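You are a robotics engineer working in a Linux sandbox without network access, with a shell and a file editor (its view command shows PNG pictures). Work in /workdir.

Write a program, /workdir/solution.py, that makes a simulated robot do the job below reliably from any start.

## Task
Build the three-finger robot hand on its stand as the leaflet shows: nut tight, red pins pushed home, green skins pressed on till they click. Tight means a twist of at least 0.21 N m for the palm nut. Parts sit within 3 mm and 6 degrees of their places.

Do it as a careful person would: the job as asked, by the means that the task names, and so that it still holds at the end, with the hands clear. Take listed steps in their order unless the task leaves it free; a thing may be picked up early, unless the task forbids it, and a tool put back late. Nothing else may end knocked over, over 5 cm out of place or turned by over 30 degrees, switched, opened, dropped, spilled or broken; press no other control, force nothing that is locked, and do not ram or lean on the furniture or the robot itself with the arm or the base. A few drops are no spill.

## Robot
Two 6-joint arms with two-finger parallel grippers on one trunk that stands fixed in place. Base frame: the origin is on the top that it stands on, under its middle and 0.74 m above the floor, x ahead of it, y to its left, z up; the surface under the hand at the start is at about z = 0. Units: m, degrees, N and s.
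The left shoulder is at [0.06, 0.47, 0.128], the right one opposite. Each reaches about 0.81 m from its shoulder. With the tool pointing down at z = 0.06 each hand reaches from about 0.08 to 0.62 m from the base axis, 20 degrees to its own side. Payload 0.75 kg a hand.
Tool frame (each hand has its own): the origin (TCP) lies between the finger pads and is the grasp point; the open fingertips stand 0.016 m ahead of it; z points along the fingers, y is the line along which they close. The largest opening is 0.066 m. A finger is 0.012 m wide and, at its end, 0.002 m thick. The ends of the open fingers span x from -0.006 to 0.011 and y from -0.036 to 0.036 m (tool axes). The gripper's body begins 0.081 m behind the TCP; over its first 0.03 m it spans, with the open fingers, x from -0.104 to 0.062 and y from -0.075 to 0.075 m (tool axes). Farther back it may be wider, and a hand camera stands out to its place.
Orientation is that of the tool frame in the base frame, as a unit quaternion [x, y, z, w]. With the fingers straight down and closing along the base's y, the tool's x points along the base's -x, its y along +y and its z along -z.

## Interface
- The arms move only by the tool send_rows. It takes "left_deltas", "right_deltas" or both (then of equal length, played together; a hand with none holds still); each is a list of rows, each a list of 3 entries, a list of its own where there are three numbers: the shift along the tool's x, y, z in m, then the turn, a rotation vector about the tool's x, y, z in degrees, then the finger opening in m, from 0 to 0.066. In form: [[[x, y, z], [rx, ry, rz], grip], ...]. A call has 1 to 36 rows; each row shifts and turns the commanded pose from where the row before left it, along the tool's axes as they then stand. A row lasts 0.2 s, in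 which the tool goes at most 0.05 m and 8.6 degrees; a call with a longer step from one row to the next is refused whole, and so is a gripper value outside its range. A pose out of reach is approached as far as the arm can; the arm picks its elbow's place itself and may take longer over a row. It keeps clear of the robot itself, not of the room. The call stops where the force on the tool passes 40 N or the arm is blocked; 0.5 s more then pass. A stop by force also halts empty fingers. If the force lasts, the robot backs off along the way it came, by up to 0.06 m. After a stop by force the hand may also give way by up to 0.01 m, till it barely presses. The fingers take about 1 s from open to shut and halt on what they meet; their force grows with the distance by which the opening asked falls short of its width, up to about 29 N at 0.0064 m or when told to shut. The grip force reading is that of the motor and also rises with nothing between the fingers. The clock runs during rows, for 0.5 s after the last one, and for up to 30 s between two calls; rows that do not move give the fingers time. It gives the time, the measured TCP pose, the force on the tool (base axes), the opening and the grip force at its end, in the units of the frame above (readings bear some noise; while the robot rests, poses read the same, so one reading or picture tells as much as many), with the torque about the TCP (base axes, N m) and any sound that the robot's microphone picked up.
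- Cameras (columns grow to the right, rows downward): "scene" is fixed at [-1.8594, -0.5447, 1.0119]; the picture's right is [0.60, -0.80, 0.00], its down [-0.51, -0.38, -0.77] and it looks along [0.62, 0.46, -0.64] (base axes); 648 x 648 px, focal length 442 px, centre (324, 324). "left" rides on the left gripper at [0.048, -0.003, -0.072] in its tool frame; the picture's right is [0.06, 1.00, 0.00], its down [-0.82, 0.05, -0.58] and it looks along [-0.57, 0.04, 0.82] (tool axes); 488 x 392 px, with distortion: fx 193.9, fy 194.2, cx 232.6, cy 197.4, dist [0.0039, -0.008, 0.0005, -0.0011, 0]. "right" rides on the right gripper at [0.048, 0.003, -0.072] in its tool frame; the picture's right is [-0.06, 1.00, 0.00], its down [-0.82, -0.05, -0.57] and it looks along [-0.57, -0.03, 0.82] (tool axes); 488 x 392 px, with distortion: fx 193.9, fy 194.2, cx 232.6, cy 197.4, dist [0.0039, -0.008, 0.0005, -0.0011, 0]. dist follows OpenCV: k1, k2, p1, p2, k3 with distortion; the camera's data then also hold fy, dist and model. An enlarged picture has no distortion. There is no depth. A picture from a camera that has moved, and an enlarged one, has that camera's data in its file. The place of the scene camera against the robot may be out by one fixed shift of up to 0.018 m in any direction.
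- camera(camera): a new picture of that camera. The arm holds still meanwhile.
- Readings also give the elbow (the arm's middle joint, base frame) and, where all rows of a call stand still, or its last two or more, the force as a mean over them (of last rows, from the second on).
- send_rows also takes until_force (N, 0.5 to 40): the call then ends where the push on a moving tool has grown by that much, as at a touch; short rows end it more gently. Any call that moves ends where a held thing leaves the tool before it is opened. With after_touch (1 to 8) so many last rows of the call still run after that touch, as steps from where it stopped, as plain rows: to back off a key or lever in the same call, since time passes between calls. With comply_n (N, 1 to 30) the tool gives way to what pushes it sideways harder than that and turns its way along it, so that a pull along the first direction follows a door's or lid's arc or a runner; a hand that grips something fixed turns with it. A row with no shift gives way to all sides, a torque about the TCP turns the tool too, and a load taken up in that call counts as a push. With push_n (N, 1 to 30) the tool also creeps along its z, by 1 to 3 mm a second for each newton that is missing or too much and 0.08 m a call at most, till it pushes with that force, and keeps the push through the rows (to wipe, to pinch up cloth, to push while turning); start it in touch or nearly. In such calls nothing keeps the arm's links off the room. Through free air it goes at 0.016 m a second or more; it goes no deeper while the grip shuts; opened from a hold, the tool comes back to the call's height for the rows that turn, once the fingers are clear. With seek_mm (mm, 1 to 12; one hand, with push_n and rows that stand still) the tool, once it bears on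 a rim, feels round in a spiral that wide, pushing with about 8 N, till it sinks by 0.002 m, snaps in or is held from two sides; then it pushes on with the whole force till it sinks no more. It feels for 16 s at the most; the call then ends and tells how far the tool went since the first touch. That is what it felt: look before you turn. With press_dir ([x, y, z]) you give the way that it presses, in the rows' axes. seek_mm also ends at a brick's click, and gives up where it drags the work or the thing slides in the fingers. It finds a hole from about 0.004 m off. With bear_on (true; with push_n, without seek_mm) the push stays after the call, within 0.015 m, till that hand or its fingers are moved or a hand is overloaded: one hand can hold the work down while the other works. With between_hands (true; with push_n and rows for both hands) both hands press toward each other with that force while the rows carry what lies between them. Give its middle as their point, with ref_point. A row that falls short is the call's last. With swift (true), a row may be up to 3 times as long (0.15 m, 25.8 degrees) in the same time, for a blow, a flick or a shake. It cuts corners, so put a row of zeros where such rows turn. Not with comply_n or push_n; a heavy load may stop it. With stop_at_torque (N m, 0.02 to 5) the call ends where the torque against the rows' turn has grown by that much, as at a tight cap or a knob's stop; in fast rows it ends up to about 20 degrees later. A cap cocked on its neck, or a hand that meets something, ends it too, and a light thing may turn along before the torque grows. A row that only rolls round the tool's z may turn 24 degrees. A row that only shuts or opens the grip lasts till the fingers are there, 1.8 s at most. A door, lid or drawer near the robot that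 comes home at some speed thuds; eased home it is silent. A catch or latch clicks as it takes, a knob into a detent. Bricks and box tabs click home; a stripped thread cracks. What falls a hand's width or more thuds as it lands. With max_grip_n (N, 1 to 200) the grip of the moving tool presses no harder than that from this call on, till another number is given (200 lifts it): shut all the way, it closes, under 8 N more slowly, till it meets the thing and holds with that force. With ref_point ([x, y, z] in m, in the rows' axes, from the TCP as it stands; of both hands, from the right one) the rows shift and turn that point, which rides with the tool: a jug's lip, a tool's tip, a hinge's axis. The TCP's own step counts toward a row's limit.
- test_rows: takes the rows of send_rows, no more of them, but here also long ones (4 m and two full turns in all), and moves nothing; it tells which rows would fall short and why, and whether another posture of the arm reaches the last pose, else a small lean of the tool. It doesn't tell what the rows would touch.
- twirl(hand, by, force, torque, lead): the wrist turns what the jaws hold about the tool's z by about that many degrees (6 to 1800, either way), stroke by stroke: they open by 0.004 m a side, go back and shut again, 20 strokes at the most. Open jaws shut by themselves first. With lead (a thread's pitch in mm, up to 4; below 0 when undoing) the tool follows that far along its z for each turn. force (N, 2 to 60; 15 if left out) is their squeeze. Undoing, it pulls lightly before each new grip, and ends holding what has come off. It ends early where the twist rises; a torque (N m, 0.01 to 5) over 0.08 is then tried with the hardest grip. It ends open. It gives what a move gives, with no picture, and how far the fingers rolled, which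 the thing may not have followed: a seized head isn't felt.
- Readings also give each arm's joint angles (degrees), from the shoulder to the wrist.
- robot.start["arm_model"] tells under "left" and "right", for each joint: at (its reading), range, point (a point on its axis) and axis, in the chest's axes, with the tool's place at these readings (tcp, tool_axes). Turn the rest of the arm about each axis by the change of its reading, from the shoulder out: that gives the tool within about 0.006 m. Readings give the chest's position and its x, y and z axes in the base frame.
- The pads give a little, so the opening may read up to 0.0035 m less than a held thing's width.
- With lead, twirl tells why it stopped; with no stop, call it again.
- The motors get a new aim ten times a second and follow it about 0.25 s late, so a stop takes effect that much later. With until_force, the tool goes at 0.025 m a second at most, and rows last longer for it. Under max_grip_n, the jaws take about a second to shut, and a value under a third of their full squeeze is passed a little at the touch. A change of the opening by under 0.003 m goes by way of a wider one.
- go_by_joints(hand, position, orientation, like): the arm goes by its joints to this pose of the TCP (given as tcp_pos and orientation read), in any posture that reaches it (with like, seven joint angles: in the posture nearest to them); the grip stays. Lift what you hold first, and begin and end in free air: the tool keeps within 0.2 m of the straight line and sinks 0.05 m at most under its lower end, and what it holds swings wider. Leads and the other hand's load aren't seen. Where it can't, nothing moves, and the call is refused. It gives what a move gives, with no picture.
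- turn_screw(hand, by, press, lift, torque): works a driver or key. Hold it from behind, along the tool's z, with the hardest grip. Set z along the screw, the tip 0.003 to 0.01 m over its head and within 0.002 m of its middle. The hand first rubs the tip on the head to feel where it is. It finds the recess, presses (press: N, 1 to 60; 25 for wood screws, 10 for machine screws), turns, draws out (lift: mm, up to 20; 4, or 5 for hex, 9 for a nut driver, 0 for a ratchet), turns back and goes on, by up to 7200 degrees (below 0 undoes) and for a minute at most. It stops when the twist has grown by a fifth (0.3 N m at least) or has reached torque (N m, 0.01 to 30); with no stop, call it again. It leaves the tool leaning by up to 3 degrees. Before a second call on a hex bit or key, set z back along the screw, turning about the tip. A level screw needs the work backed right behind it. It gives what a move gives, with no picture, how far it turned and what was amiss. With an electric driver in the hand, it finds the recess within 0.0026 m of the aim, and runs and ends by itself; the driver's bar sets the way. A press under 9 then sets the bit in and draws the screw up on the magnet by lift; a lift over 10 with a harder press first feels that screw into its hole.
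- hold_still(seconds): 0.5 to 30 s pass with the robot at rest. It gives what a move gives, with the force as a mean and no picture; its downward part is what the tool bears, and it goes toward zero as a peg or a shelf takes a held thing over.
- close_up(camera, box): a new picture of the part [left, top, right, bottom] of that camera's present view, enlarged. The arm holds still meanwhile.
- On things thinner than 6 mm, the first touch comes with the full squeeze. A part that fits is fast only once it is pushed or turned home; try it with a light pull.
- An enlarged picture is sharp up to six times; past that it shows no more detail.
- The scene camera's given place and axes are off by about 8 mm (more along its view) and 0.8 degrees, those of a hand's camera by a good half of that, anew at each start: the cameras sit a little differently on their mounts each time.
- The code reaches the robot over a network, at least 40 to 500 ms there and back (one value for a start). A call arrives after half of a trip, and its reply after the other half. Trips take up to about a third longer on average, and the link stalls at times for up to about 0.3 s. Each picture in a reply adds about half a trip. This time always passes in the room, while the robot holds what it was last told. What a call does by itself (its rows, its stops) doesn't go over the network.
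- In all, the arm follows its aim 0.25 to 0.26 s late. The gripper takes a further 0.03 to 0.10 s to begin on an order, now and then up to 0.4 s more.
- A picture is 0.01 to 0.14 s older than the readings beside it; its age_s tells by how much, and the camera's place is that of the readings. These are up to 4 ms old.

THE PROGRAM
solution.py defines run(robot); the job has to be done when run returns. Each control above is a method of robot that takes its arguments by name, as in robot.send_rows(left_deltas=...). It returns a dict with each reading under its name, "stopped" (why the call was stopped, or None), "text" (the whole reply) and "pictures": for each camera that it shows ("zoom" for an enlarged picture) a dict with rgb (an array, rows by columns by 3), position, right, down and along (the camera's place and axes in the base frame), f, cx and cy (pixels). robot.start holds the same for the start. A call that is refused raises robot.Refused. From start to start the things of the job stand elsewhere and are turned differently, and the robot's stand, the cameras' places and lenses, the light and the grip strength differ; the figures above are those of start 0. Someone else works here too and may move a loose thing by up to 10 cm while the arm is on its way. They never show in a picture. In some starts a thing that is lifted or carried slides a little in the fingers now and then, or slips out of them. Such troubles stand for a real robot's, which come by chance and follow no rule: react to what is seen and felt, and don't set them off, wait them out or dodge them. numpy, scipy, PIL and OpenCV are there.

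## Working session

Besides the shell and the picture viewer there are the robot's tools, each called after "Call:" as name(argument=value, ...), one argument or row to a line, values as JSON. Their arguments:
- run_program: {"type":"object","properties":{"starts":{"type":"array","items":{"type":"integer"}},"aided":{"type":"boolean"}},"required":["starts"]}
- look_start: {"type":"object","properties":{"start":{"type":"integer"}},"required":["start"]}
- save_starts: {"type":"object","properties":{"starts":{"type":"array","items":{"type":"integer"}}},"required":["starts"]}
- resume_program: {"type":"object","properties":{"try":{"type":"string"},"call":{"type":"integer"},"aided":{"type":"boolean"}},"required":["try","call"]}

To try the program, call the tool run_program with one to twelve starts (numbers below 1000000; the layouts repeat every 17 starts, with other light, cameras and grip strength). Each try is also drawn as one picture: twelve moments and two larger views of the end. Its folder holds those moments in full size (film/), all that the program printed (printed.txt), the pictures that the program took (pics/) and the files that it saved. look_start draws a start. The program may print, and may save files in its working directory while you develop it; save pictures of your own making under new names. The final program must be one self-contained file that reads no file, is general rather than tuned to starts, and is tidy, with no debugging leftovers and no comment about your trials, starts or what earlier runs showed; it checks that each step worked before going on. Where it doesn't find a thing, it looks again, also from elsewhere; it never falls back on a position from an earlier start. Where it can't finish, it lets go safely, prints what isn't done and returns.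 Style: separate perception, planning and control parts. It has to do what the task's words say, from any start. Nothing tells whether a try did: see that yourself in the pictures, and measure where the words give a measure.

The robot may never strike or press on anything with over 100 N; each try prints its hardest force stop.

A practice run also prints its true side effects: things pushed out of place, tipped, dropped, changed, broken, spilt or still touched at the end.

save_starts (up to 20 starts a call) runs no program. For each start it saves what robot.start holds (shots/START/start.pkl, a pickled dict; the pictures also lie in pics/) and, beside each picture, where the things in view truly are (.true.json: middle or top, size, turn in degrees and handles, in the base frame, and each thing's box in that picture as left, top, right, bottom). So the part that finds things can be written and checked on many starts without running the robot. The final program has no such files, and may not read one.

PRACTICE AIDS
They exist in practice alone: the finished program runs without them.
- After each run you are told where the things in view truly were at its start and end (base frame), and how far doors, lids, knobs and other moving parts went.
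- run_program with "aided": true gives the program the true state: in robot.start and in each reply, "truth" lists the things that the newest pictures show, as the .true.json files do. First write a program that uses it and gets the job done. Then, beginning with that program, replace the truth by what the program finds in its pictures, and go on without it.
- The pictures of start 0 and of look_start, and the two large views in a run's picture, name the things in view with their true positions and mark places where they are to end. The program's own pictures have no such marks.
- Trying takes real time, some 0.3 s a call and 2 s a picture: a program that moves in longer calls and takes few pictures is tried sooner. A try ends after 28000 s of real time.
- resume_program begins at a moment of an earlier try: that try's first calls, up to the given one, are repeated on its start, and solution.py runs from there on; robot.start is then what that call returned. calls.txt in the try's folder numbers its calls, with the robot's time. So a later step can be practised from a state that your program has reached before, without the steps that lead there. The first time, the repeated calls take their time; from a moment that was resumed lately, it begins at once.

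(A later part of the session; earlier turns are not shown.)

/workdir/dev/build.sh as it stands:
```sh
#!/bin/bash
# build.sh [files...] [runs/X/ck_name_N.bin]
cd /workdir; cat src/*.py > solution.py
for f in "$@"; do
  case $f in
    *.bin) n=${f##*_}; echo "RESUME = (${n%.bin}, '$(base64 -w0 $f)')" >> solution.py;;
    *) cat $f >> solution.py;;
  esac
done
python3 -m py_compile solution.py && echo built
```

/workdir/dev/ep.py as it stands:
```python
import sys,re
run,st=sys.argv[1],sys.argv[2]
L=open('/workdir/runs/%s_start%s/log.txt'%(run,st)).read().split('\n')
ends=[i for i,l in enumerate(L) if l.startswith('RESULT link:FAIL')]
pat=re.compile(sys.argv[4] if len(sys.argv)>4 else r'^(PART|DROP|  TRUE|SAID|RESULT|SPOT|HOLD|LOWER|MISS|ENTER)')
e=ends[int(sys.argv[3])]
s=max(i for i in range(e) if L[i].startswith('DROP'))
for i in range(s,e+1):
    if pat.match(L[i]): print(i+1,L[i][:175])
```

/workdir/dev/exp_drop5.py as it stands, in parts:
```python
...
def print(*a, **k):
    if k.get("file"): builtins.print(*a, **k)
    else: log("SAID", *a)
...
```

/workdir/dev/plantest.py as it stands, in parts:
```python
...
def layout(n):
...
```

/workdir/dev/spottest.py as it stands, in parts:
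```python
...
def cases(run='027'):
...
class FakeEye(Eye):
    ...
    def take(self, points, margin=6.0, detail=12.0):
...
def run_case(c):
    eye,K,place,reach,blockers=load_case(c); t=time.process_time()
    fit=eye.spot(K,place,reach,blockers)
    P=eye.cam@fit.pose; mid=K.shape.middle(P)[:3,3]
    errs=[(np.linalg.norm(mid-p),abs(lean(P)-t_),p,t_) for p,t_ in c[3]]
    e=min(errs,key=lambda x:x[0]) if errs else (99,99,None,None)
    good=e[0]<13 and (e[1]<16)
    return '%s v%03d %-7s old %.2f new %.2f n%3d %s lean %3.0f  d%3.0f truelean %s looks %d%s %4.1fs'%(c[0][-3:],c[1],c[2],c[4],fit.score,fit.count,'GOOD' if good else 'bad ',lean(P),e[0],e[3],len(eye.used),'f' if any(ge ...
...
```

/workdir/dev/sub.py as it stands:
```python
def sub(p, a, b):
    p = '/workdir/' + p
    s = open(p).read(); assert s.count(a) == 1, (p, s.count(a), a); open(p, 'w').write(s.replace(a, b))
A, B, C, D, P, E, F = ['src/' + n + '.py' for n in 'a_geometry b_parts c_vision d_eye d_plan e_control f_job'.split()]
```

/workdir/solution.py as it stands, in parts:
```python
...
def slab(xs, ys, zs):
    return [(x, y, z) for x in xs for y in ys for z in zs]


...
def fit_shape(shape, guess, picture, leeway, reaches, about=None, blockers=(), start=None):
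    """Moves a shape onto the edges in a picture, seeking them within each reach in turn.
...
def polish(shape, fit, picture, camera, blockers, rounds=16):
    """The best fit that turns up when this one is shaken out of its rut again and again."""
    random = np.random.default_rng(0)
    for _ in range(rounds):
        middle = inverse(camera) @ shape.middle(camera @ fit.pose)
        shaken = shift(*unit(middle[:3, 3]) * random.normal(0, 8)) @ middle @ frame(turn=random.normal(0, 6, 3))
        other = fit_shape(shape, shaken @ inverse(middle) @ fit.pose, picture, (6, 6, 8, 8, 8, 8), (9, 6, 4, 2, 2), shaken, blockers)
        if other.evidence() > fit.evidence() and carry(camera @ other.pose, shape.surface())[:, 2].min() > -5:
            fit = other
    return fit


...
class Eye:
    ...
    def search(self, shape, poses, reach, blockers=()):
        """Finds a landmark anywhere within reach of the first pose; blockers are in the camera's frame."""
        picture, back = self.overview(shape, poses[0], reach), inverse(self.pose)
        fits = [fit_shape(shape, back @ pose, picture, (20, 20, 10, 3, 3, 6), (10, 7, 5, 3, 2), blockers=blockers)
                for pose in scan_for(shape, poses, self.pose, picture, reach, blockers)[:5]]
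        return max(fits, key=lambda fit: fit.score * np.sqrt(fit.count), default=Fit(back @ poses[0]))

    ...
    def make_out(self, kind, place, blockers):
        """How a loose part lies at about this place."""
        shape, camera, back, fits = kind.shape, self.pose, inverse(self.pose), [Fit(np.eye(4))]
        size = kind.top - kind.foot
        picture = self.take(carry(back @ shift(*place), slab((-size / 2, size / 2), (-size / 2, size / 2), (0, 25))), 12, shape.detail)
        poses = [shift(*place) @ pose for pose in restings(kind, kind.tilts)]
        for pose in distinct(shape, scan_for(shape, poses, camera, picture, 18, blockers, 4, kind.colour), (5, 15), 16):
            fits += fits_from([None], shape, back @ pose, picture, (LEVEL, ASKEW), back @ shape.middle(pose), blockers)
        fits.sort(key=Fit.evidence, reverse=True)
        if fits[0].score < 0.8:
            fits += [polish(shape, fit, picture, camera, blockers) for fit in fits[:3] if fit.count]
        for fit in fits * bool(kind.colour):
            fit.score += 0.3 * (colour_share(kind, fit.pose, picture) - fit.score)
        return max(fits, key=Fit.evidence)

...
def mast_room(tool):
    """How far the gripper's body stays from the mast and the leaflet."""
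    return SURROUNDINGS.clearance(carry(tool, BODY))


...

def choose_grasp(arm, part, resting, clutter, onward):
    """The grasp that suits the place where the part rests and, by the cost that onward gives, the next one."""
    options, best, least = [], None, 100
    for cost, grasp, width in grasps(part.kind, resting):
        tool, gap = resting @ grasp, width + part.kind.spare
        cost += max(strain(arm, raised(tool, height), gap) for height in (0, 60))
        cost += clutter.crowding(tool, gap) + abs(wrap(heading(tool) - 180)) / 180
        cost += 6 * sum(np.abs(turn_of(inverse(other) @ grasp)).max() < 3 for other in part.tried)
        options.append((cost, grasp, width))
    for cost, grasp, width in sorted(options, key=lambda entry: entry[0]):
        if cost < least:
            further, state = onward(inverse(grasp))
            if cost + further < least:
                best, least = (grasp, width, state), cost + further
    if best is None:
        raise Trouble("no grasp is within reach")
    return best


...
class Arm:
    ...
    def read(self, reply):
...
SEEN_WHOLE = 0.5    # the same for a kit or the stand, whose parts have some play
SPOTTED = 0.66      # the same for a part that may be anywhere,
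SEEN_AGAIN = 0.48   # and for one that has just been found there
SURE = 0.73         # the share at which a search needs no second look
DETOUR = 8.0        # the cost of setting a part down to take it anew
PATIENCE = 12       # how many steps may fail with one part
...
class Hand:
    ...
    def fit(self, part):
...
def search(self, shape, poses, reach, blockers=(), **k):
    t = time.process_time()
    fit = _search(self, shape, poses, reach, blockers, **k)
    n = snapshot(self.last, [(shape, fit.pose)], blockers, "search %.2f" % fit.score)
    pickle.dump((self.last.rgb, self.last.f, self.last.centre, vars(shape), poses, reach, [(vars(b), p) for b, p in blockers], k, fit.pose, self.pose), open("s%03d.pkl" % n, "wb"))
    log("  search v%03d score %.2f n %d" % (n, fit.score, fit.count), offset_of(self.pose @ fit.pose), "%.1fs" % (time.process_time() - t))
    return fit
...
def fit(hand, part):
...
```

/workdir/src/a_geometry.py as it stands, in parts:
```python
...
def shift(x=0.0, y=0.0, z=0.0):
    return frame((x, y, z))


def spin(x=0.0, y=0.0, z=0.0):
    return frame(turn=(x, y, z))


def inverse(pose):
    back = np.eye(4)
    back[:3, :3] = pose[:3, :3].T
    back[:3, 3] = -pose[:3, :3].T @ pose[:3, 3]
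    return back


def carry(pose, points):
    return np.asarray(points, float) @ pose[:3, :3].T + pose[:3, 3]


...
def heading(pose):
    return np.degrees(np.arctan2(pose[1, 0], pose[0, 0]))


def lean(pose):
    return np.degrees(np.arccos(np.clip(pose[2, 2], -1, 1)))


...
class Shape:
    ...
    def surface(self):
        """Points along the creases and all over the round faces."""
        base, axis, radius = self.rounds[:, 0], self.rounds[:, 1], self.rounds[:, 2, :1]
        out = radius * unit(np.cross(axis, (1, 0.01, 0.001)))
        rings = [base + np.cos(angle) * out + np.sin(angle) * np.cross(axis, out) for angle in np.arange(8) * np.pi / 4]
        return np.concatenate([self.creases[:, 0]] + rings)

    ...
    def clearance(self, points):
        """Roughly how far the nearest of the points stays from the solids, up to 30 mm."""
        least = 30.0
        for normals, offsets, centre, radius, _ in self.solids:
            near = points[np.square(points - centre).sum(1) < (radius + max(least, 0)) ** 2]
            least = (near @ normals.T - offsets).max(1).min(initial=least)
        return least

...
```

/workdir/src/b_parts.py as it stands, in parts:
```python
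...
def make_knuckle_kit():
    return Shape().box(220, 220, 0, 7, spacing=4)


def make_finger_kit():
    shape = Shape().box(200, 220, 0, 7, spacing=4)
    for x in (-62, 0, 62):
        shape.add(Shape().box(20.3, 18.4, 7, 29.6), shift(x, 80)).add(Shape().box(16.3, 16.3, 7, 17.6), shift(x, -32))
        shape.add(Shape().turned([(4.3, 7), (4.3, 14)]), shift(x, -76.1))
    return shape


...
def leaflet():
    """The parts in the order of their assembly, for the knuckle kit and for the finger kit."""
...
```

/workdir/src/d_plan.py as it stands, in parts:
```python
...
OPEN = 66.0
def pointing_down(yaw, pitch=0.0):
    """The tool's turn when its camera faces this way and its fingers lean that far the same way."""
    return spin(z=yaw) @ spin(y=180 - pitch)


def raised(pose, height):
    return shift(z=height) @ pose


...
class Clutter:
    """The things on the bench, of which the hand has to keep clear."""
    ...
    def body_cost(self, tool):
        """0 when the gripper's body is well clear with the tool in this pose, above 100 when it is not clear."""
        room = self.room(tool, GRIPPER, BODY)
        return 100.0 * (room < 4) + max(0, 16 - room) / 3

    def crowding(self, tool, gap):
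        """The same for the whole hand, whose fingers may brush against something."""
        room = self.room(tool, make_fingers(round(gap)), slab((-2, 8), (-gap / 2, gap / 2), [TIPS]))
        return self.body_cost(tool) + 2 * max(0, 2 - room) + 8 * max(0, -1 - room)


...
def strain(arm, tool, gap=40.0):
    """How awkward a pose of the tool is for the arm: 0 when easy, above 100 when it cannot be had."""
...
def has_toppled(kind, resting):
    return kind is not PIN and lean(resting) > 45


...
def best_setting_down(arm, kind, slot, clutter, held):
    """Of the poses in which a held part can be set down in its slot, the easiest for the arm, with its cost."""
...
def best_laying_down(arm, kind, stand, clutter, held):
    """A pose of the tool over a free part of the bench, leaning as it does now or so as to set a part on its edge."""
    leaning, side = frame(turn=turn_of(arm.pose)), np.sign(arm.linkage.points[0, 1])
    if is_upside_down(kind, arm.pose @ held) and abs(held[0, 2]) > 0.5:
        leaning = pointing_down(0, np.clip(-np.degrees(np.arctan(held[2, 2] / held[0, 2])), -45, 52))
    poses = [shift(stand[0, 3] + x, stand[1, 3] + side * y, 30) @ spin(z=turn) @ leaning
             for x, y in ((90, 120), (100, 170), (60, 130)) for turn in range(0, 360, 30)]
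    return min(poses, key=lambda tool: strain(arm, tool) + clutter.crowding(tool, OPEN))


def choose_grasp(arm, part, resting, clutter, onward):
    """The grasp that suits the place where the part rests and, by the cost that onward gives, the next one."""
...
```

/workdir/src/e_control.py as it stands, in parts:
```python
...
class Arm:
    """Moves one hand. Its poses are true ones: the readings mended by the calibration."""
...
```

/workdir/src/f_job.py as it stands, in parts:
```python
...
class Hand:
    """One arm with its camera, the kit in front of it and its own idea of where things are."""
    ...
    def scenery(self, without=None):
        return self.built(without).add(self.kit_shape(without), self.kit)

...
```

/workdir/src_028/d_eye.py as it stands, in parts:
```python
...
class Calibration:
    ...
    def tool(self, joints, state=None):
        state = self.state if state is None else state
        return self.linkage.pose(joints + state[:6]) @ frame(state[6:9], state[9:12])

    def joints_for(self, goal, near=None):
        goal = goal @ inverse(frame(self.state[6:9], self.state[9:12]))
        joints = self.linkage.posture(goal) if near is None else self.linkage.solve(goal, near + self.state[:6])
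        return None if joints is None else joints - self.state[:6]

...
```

```bash
cd /workdir; python3 dev/drops.py 032 | grep -v "^   " | grep -E "nut|FAIL" | cut -c1-150; for s in 185 188 189; do echo "== $s"; awk '/^DROP nut/{b=""} /^(PART|  TRUE|SAID|RESULT|SPOT|HOLD|LOWER)/{b=b substr($0,1,110) "\n"} /^RESULT nut:FAIL/{printf "%s", b; exit}' runs/032_start$s/log.txt | head -34; done
```

```text
184 nut lift tilt 8 | ok 62s | stand 142. -37. | [166 154 17] -113.0 22
184 nut lift tilt 1 | ok 359s | stand 142. -37. | [176 139 21] -171.0 90
185 nut lift tilt 9 | ok 56s | stand 151. -38. | [137 147 14] -99.0 0
185 nut lift tilt 6 | ok 61s | stand 151. -38. | [144 142 17] -110.0 30
185 nut lift tilt 10 | FAIL 1286s | stand 151. -38. | [128 126 21] -25.0 90
185 link lift tilt 9 | FAIL 2782s | stand 151. -38. | [185 -55 94] -27.0 0; [ 174 -249 27] -118.0 106; [ 210 -322 42] -90.0 0
186 nut lift tilt 6 | ok 342s | stand 196. -24. | [190 153 21] -142.0 90
187 nut lift tilt 6 | ok 330s | stand 183. -50. | [158 150 21] -69.0 90
188 nut lift tilt 1 | ok 116s | stand 159. -57. | [162 150 14] -94.0 0
188 nut lift tilt 4 | ok 59s | stand 159. -57. | [162 150 14] -106.0 0
188 nut lift tilt 3 | FAIL 435s | stand 159. -57. | [142 191 14] -168.0 180
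189 nut lift tilt 6 | FAIL 1038s | stand 197. -37. | [149 129 17] -98.0 30
189 link lift tilt 3 | FAIL 1071s | stand 197. -37. | [ 211 -167 17] -94.0 99; [ 220 -278 42] -94.0 0; [ 216 -340 42] -94.0 0
190 nut lift tilt 5 | ok 393s | stand 140. -10. | [203 154 14] -32.0 180
191 nut lift tilt 2 | ok 342s | stand 135. -41. | [144 101 14] 42.0 180
192 nut lift tilt 3 | ok 812s | stand 192. -32. | [160 169 14] 45.0 180
192 link lift tilt 10 | FAIL 2186s | stand 192. -32. | [228 -21 94] -165.0 0; [ 252 -260 34] -90.0 180; [ 208 -325 42] -88.0 0
193 nut lift tilt 7 | ok 59s | stand 144. -23. | [164 167 18] -71.0 28
193 nut lift tilt 1 | ok 59s | stand 144. -23. | [157 170 14] -54.0 0
193 nut lift tilt 2 | ok 827s | stand 144. -23. | [123 190 14] 174.0 180
== 185
  TRUE palm nut [128. 126.  21.] -25.0 90
SAID x: DROP
PART nut 4 lost t554 call 260
SPOT v072 score 0.79 n 162 [129.07 125.18  25.13] lean 90 looks 1 3.6s
PART nut 4 loose t581 call 272
LOWER to 0 gap -1.0 beside [0.64 0.72 0.  ]
HOLD True ill held [ -4.14   0.    15.8  158.45   4.4   81.97] gap 27.2 20.0 lean 35 base 228 [ 88.08  30.12  
PART nut 4 ill held t629 call 288
PART nut 4 ill held t629 call 288
LOWER to 2 gap 10.5 beside [-0.11 -1.13  0.  ]
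PART nut 4 loose t662 call 300
LOWER to 0 gap 0.4 beside [-0.55 -0.31  0.  ]
HOLD True ill held [ -4.23  -0.    16.07 153.2    4.34  91.46] gap 27.2 20.2 lean 28 base 272 [  52.52   25.14
PART nut 4 ill held t697 call 314
PART nut 4 ill held t697 call 314
LOWER to 2 gap 10.8 beside [ 0.66 -1.44  0.  ]
PART nut 4 loose t722 call 326
LOWER to 0 gap -0.7 beside [0.27 0.02 0.  ]
HOLD True ill held [ -4.89   0.    14.32 146.04   4.74 101.64] gap 27.2 19.4 lean 21 base 272 [  55.65   23.8 
PART nut 4 ill held t757 call 339
PART nut 4 ill held t757 call 339
LOWER to 2 gap 10.5 beside [ 0.21 -2.13  0.  ]
PART nut 4 loose t780 call 350
LOWER to 0 gap -1.2 beside [-0.41 -0.34  0.  ]
HOLD True ill held [ -5.52  -0.    13.1  139.16   4.71 110.54] gap 27.2 20.2 lean 14 base 273 [ 59.14  23.15  
PART nut 4 ill held t817 call 364
PART nut 4 ill held t817 call 364
LOWER to 2 gap 10.3 beside [-0.23 -1.59  0.  ]
PART nut 4 loose t842 call 376
LOWER to 0 gap 1.0 beside [-0.28 -0.39  0.  ]
HOLD True ill held [ 11.75   0.    13.66   3.54 -95.5   -3.6 ] gap 27.2 20.0 lean 6 base 273 [61.92 22.78 98.7
PART nut 4 ill held t884 call 391
PART nut 4 ill held t884 call 391
LOWER to 2 gap 11.2 beside [ 0.75 -1.18  0.  ]
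== 188
  TRUE palm nut [142. 191.  14.] -168.0 180
SAID x: DROP
PART nut 4 lost t751 call 393
SPOT v104 score 0.95 n 157 [139.41 188.84  16.27] lean 179 looks 1 2.2s
PART nut 4 loose t778 call 405
LOWER to 0 gap 0.9 beside [-0.33 -0.51  0.  ]
HOLD True ill held [  5.5   -0.     8.72 -11.46 -41.59  28.56] gap 27.2 24.7 lean 42 base 151 [ 53.17  21.33 1
PART nut 4 ill held t826 call 419
PART nut 4 ill held t826 call 419
LOWER to 2 gap 12.4 beside [ 2.13 -4.17  0.  ]
PART nut 4 loose t855 call 431
LOWER to 0 gap 30.6 beside [ 1.92 -3.21  0.  ]
SAID nut: something is in the fingers' way
PART nut 4 lost t884 call 438
SPOT v112 score 0.95 n 167 [249.66  53.68  16.45] lean 90 looks 1 2.5s
PART nut 4 loose t914 call 450
LOWER to 0 gap 0.7 beside [ 0.99 -2.17  0.  ]
HOLD True ill held [ -4.82  -0.    14.87 148.35   0.16 101.85] gap 27.2 24.8 lean 21 base 325 [  60.82   40.77
PART nut 4 ill held t959 call 467
PART nut 4 ill held t959 call 467
LOWER to 2 gap 11.7 beside [-0.07  0.79  0.  ]
PART nut 4 loose t980 call 478
LOWER to 0 gap -0.7 beside [-0.02 -0.73  0.  ]
HOLD True ill held [  -6.17   -0.     15.76 -153.89    0.2   -93.23] gap 27.2 25.1 lean 28 base 320 [  59.83  
PART nut 4 ill held t1013 call 492
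PART nut 4 ill held t1013 call 492
LOWER to 2 gap 11.1 beside [ 0.87 -1.07  0.  ]
PART nut 4 loose t1035 call 503
LOWER to 0 gap -0.1 beside [-0.87  0.57  0.  ]
HOLD True ill held [  -5.     -0.     13.69 -141.17    0.5  -110.69] gap 27.2 25.2 lean 14 base 302 [  62.74  
PART nut 4 ill held t1068 call 516
PART nut 4 ill held t1068 call 516
LOWER to 2 gap 11.5 beside [ 0.53 -0.13  0.  ]
PART nut 4 loose t1092 call 528
== 189
  TRUE palm nut [149. 129.  17.] -98.0 30
SAID x: DROP
PART nut 4 lost t471 call 250
SPOT v048 score 0.96 n 123 [150.95 133.21  18.51] lean 30 looks 1 2.5s
PART nut 4 loose t499 call 262
LOWER to 0 gap 0.0 beside [ 0.28 -0.06  0.  ]
HOLD True held [  0.26   0.    21.16  -0.11 179.92  -0.17] gap 29.0 32.7 lean 30 base 211 [64.47 24.84 99.29 2
SAID nut: a move was stopped: stopped in row 7 (left hand): the held thing left the tool; the commanded pose i
PART nut 4 lost t534 call 276
SPOT v056 score 0.95 n 172 [194.37 128.67  14.26] lean 180 looks 1 2.6s
PART nut 4 loose t561 call 288
LOWER to 0 gap 0.5 beside [-0.03 -0.24  0.  ]
HOLD True ill held [-0.21  0.    8.92 -0.01 47.04 -0.11] gap 29.0 33.3 lean 47 base 194 [ 93.36  18.1  121.49 
PART nut 4 ill held t616 call 302
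PART nut 4 ill held t616 call 302
LOWER to 2 gap 11.4 beside [ 0.47 -1.9   0.  ]
PART nut 4 loose t650 call 315
SAID nut: no grasp is within reach
PART nut 4 lost t650 call 315
SPOT v062 score 0.82 n 163 [317.96 141.09  14.21] lean 90 looks 1 3.5s
PART nut 4 loose t681 call 326
SAID nut: no grasp is within reach
PART nut 4 lost t681 call 326
SPOT v067 score 0.78 n 164 [318.97 141.66  15.53] lean 90 looks 1 1.6s
PART nut 4 loose t712 call 336
SAID nut: no grasp is within reach
PART nut 4 lost t712 call 336
SPOT v072 score 0.84 n 140 [321.   141.13  14.54] lean 90 looks 1 3.4s
PART nut 4 loose t741 call 346
LOWER to 0 gap 0.9 beside [ 0.5  -0.78  0.  ]
HOLD True ill held [  -1.84    0.     19.04 -168.38    0.19  -62.58] gap 27.1 32.6 lean 49 base 230 [ 73.14  1
PART nut 4 ill held t789 call 360
SAID nut: a pose is out of the arm's reach
PART nut 4 ill held t799 call 365
```

```bash
cd /workdir && P='^(SAID|RESULT|SPOT|HOLD|MISS|ENTER)'; for s in 189 185 192; do echo "== $s"; python3 dev/ep.py 032 $s 0 "$P" | cut -d' ' -f2- | cut -c1-105 | head -19; done
```

```text
== 189
SAID x: DROP
SPOT v108 score 0.66 n 277 [ 205.81 -163.84    8.02] lean 96 looks 4 30.3s
SPOT v113 score 0.72 n 307 [ 205.72 -167.57   17.94] lean 100 looks 4 26.5s
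SPOT v118 score 0.62 n 299 [ 205.18 -166.06   12.78] lean 98 looks 4 26.0s
HOLD True held [ 39.86   0.    17.07   0.22 -93.87   0.25] gap 19.5 33.1 lean 14 base 239 [ 65.42  22.21 
SAID link: a move was stopped: stopped in row 7 (right hand): the held thing left the tool; the commanded
SPOT v129 score 0.80 n 258 [ 227.3  -123.58   11.03] lean 89 looks 1 15.0s
SAID link: something is in the fingers' way
SPOT v138 score 0.83 n 198 [ 227.38 -123.55   10.06] lean 90 looks 1 12.8s
SAID link: something is in the fingers' way
SPOT v147 score 0.80 n 222 [ 226.64 -122.48    9.89] lean 89 looks 1 15.5s
SAID link: something is in the fingers' way
SPOT v164 score 0.59 n 245 [ 210.04 -111.14   71.47] lean 81 looks 4 26.3s
SPOT v168 score 0.64 n 222 [ 226.37 -111.14   29.26] lean 96 looks 4 26.6s
SPOT v170 score 0.51 n 247 [179.09  55.6   69.8 ] lean 19 looks 4 27.0s
SPOT v174 score 0.76 n 222 [ 226.73 -123.02    9.9 ] lean 90 looks 1 16.1s
SAID link: something is in the fingers' way
SPOT v183 score 0.74 n 211 [ 225.8  -124.64   10.1 ] lean 88 looks 4 29.9s
SAID link: something is in the fingers' way
== 185
SAID x: DROP
SPOT v150 score 0.79 n 300 [ 173.16 -251.83   24.77] lean 104 looks 1 16.6s
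HOLD True ill held [ 36.01   0.    28.94 -89.19 -89.28  53.36] gap 21.4 20.4 lean 43 base 107 [ 94.07  13
ENTER gap 11.9 beside [ 1.85 -0.71  0.  ]
HOLD False loose  gap 32.6 0.0 lean 0 base 93 [ 53.04 -15.4  126.69   1.8   67.53  52.22]
SAID link: it is not in its place
SPOT v163 score 0.62 n 146 [ 254.81 -267.51   36.82] lean 3 looks 4 29.8s
SPOT v168 score 0.62 n 146 [ 257.11 -266.12   34.06] lean 1 looks 4 27.1s
SPOT v173 score 0.64 n 146 [ 257.15 -271.81   31.05] lean 13 looks 4 26.8s
SPOT v178 score 0.73 n 162 [ 248.87 -267.55   37.13] lean 1 looks 4 27.4s
HOLD False lost  gap 32.6 0.0 lean 1 base 117 [ 47.26 -10.35 123.19   2.44  66.75 -42.43]
SAID link: it is not in its place
SPOT v187 score 0.58 n 211 [ 256.54 -267.77   37.36] lean 5 looks 4 26.3s
SPOT v192 score 0.66 n 206 [ 257.57 -265.49   31.28] lean 4 looks 4 25.5s
SPOT v197 score 0.57 n 164 [ 235.62 -263.42   32.53] lean 73 looks 4 29.5s
SPOT v202 score 0.71 n 162 [ 248.71 -267.64   37.24] lean 1 looks 4 29.9s
SPOT v207 score 0.69 n 162 [ 250.5  -267.2    33.03] lean 0 looks 4 29.2s
SPOT v212 score 0.66 n 158 [ 248.89 -267.93   41.62] lean 2 looks 4 28.5s
HOLD False lost  gap 30.4 0.1 lean 11 base 105 [ 53.23 -15.29 128.34  -8.34  60.25  58.86]
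== 192
SAID x: DROP
SPOT v136 score 0.67 n 252 [ 239.52 -235.05   20.48] lean 95 looks 4 26.8s
SPOT v141 score 0.68 n 146 [ 246.87 -257.64   34.44] lean 4 looks 4 30.0s
SPOT v146 score 0.67 n 146 [ 246.26 -258.19   48.29] lean 4 looks 4 26.9s
HOLD False lost  gap 31.0 0.2 lean 6 base 124 [ 46.22  -5.89 119.62   1.34  71.22  47.54]
SAID link: it is not in its place
SPOT v155 score 0.68 n 187 [ 249.8  -256.1    32.52] lean 14 looks 4 25.8s
SPOT v160 score 0.59 n 206 [ 244.92 -276.7    43.73] lean 4 looks 4 25.2s
SPOT v165 score 0.59 n 146 [ 252.69 -260.25   53.12] lean 9 looks 4 29.3s
HOLD False lost  gap 33.0 0.1 lean 24 base 97 [ 63.75 -19.24 136.3  -27.42  51.86  80.99]
SAID link: it is not in its place
SPOT v174 score 0.65 n 130 [ 246.57 -277.69   35.8 ] lean 2 looks 4 27.2s
SPOT v179 score 0.59 n 235 [ 246.89 -256.62   43.95] lean 8 looks 4 29.0s
SPOT v184 score 0.63 n 88 [ 243.28 -253.24   35.24] lean 8 looks 4 29.1s
SPOT v189 score 0.75 n 156 [ 238.88 -259.21   40.05] lean 1 looks 3 24.3s
HOLD False lost  gap 31.0 0.1 lean 1 base 113 [ 50.06 -11.43 123.41  -3.4   67.25  51.89]
SAID link: it is not in its place
SPOT v198 score 0.64 n 266 [ 241.83 -234.34   20.35] lean 90 looks 4 30.5s
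SPOT v203 score 0.70 n 155 [ 243.25 -257.02   47.36] lean 3 looks 4 25.6s
```

```bash
cd /workdir && python3 - <<'EOF'
import sys; sys.path.insert(0,'dev')
from sub import *
sub(P,'''    poses = [shift(stand[0, 3] + x, stand[1, 3] + side * y, 30) @ spin(z=turn) @ leaning
             for x, y in ((90, 120), (100, 170), (60, 130)) for turn in range(0, 360, 30)]
    return min(poses, key=lambda tool: strain(arm, tool) + clutter.crowding(tool, OPEN))
''','''
    def cost(tool):
        """To stand a lying part up, the hand will have to come from the side of its top."""
        top = shift(*tool[:3, 3]) @ spin(z=heading(tool @ held @ spin(y=-90)))
        again = min(strain(arm, top @ pointing_down(yaw, pitch)) + clutter.body_cost(top @ pointing_down(yaw, pitch))
                    for yaw, pitch in ((180, 49), (0, -42)))
        return strain(arm, tool) + clutter.crowding(tool, OPEN) + min(again, 50) * has_toppled(kind, tool @ held)

    return min((shift(stand[0, 3] + x, stand[1, 3] + side * y, 24) @ spin(z=turn) @ leaning
                for x, y in ((90, 120), (100, 170), (60, 130)) for turn in range(0, 360, 30)), key=cost)
''')
EOF
cat > /tmp/lt.py <<'EOF'
import sys; sys.path.insert(0,'/workdir/dev')
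from plantest import *
import plantest
from lib import *
def sim(n, idx, rest0):
    r,st,A,Bk=layout(n); palm,digits=leaflet(); parts=palm+digits
    side,kit,share=('left',A,palm) if idx<5 else ('right',Bk,digits)
    h=Hand.__new__(Hand); h.arm=Arm(r,side); h.everything=parts; h.stand=st; h.kit=kit; h.parts=share; h.board=make_knuckle_kit() if side=='left' else make_finger_kit()
    for p in parts[:idx]: p.state='built'
    p=parts[idx]; K=p.kind; rest=kit@shift(*p.slot[:2,3])@rest0; out=[]
    for step in range(5):
        p.rest=inverse(kit)@rest; cl=Clutter(h.scenery(without=p))
        try: g,w,state=choose_grasp(h.arm,p,rest,cl,partial(h.onward,p,cl))
        except Trouble: out.append('NOGRASP'); break
        p.tried.append(g); held=inverse(g); tool=rest@g; out.append('l%d g%d'%(lean(rest),180-lean(tool)))
        if state=='held': out.append('SEAT'); break
        p.state='held'; cl=Clutter(h.scenery())
        if best_setting_down(h.arm,K,kit@p.slot,cl,held)[0]<100: out.append('SLOT'); break
        j=h.arm.calibration.joints_for(raised(tool,55)); h.arm.joints=j
        t=best_laying_down(h.arm,K,st,cl,held); rest=t@held; rest=raised(rest,-carry(rest,K.shape.surface())[:,2].min()); out.append('lay(%d,%d s%d)'%(*t[:2,3],strain(h.arm,t)))
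    return '%d %s %s'%(n,K.name,' '.join(out))
def job(a): return sim(*a)
if __name__=='__main__':
    from multiprocessing import Pool
    J=[(n,4,shift(-20,-20,21)@spin(y=180)) for n in (1,2,7,15)]+[(n,4,shift(-20,-20,22)@spin(z=z)@spin(y=90)) for n,z in ((1,0),(2,90),(15,180),(15,270))]+[(n,5,shift(-45,10,11)@spin(z=z)@spin(y=90)) for n,z in ((2,180),(2,90))]
    with Pool(2) as P_:
        for r in P_.imap(job,J): print(r,flush=True)
EOF
timeout 150 python3 /tmp/lt.py
```

```text
1 nut l180 g47 lay(259,113 s0) l90 g42 SLOT
2 nut l180 g47 lay(257,93 s0) l90 g14 lay(257,93 s0) l89 g41 SLOT
7 nut l180 g47 lay(308,144 s0) NOGRASP
15 nut l180 g47 lay(252,128 s0) l90 g42 SLOT
1 nut l90 g49 SLOT
2 nut l90 g41 SLOT
15 nut l90 g14 lay(242,78 s0) l90 g41 SLOT
15 nut l90 g49 SLOT
2 link l90 g7 SEAT
2 link l90 g14 SEAT
```

```bash
cd /workdir && python3 - <<'EOF'
import sys; sys.path.insert(0,'dev')
from sub import *
s=open('/workdir/'+P).read()
a=s.index('    def cost(tool):\n        """To stand'); b=s.index('def choose_grasp')
s=s[:a]+'''    def cost(tool):
        """To stand a lying part up, the hand will have to come from the side of its top."""
        top = shift(*tool[:3, 3]) @ spin(z=heading(tool @ held @ spin(y=-90)))
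        again = min(strain(arm, raised(pose, 50)) + clutter.body_cost(pose) + 100 * (mast_room(pose) < 8)
                    for pose in (top @ pointing_down(180, 49), top @ pointing_down(0, -42)))
        room = clutter.shape.clearance(carry(tool @ held, kind.shape.surface()))
        return (strain(arm, tool) + clutter.crowding(tool, OPEN) + max(0, 12 - room) / 2
                + min(again, 50) * has_toppled(kind, tool @ held))

    return min((shift(x, stand[1, 3] + side * y, 24) @ spin(z=turn) @ leaning
                for x in (215, 245, 275) for y in (120, 165) for turn in range(0, 360, 30)), key=cost)


'''+s[b:]
open('/workdir/'+P,'w').write(s)
EOF
sed -i 's/for n in (1,2,7,15)\]/for n in (1,2,7,15,3,10)]/; s/for n,z in ((1,0),(2,90),(15,180),(15,270))/for n,z in ((7,180),(15,180))/; s/for n,z in ((2,180),(2,90))/for n,z in ()/' /tmp/lt.py; timeout 120 python3 /tmp/lt.py; dev/build.sh; awk 'length>130{print FILENAME": "FNR": "length}' src/*.py; python3 -m pyflakes solution.py 2>&1 | head; sed -n 1,60p src/a_geometry.py
```

```text
1 nut l180 g47 lay(275,108 s2) l90 g42 SLOT
2 nut l180 g47 lay(275,128 s1) l90 g28 lay(215,83 s0) l89 g41 SLOT
7 nut l180 g47 lay(275,139 s1) l90 g28 lay(215,94 s0) l89 g41 SLOT
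15 nut l180 g47 lay(275,123 s1) l90 g42 SLOT
built
src/c_vision.py: 149: 133
src/d_eye.py: 125: 135
python3.13: No module named pyflakes
"""Builds the three-finger robot hand on its stand, in the order of the leaflet.

Lengths are in millimetres and angles in degrees, except where the robot is spoken to.
"""
from contextlib import suppress
from dataclasses import dataclass
from functools import cache, partial

import cv2
import numpy as np
from scipy.optimize import least_squares
from scipy.spatial import ConvexHull
from scipy.spatial.transform import Rotation


# ======================================================================================
# Geometry
# ======================================================================================

def frame(position=(0, 0, 0), turn=(0, 0, 0)):
    """A pose from a position and a rotation vector in degrees."""
    pose = np.eye(4)
    pose[:3, :3] = cv2.Rodrigues(np.radians(np.asarray(turn, float)))[0]
    pose[:3, 3] = position
    return pose


def shift(x=0.0, y=0.0, z=0.0):
    return frame((x, y, z))


def spin(x=0.0, y=0.0, z=0.0):
    return frame(turn=(x, y, z))


def inverse(pose):
    back = np.eye(4)
    back[:3, :3] = pose[:3, :3].T
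    back[:3, 3] = -pose[:3, :3].T @ pose[:3, 3]
    return back


def carry(pose, points):
    return np.asarray(points, float) @ pose[:3, :3].T + pose[:3, 3]


def turn_of(pose):
    return Rotation.from_matrix(pose[:3, :3]).as_rotvec(degrees=True)


def offset_of(pose):
    """Shift and rotation vector of a pose, as six numbers."""
    return np.r_[pose[:3, 3], turn_of(pose)]


def heading(pose):
    return np.degrees(np.arctan2(pose[1, 0], pose[0, 0]))


def lean(pose):
```

```bash
cd /workdir && python3 - <<'EOF'
import sys; sys.path.insert(0,'dev')
from sub import *
sub(C,'''        other = fit_shape(shape, shaken @ inverse(middle) @ fit.pose, picture, (6, 6, 8, 8, 8, 8), (9, 6, 4, 2, 2), shaken, blockers)
''','''        guess = shaken @ inverse(middle) @ fit.pose
        other = fit_shape(shape, guess, picture, (6, 6, 8, 8, 8, 8), (9, 6, 4, 2, 2), shaken, blockers)
''')
sub(D,'''        size = kind.top - kind.foot
        picture = self.take(carry(back @ shift(*place), slab((-size / 2, size / 2), (-size / 2, size / 2), (0, 25))), 12, shape.detail)
''','''        half = (kind.top - kind.foot) / 2
        picture = self.take(carry(back @ shift(*place), slab((-half, half), (-half, half), (0, 25))), 12, shape.detail)
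''')
sub(F,'''SPOTTED = 0.66      # the same for a part that may be anywhere,
SEEN_AGAIN = 0.48   # and for one that has just been found there
SURE = 0.73         # the share at which a search needs no second look
''','''SPOTTED = 0.66      # the same for a part that may be anywhere,
SURE = 0.73         # for one that needs no second look,
SEEN_AGAIN = 0.48   # and for one that has just been found there
''')
EOF
dev/build.sh; python3 - <<'EOF'
import ast,re,builtins,collections
src=open('/workdir/solution.py').read(); t=ast.parse(src)
defs=[n.name for n in ast.walk(t) if isinstance(n,(ast.FunctionDef,ast.ClassDef))]+[x.id for n in t.body if isinstance(n,ast.Assign) for tt in n.targets for x in ast.walk(tt) if isinstance(x,ast.Name)]
print('unused',[d for d in set(defs) if len(re.findall(r'\b%s\b'%d,src))<2 and d not in('run','__post_init__')])
stores={n.id for n in ast.walk(t) if isinstance(n,ast.Name) and not isinstance(n.ctx,ast.Load)}|{a.arg for a in ast.walk(t) if isinstance(a,ast.arg)}|set(defs)|{a.asname or a.name for n in ast.walk(t) if isinstance(n,(ast.Import,ast.ImportFrom)) for a in n.names}|{h.name for h in ast.walk(t) if isinstance(h,ast.ExceptHandler)}
print('undefined',{n.id for n in ast.walk(t) if isinstance(n,ast.Name) and n.id not in stores and not hasattr(builtins,n.id)})
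print([l for l in src.split('\n') if re.search(r'open\(|pickle|truth|\blog\(|run \d|start \d|trial|debug',l)], len(src.split('\n')), max(map(len,src.split('\n'))))
EOF
python3 - <<'EOF'
import sys; sys.path.insert(0,'/workdir/dev')
import spottest as T
c=[c for c in T.cases('031') if c[2]=='link'][3]; print(T.run_case(c))
EOF
rm -rf src_033; cp -r src src_033; cp solution.py solution_033.py
```

```text
built
unused []
undefined set()
['    light = np.log(cv2.GaussianBlur(picture.rgb.astype(np.float32).mean(2), (0, 0), 1.0) + 10)'] 1993 128
174 v300 link    old 0.76 new 0.79 n210 GOOD lean  93  d  8 truelean 92.0 looks 1  16.4s
```

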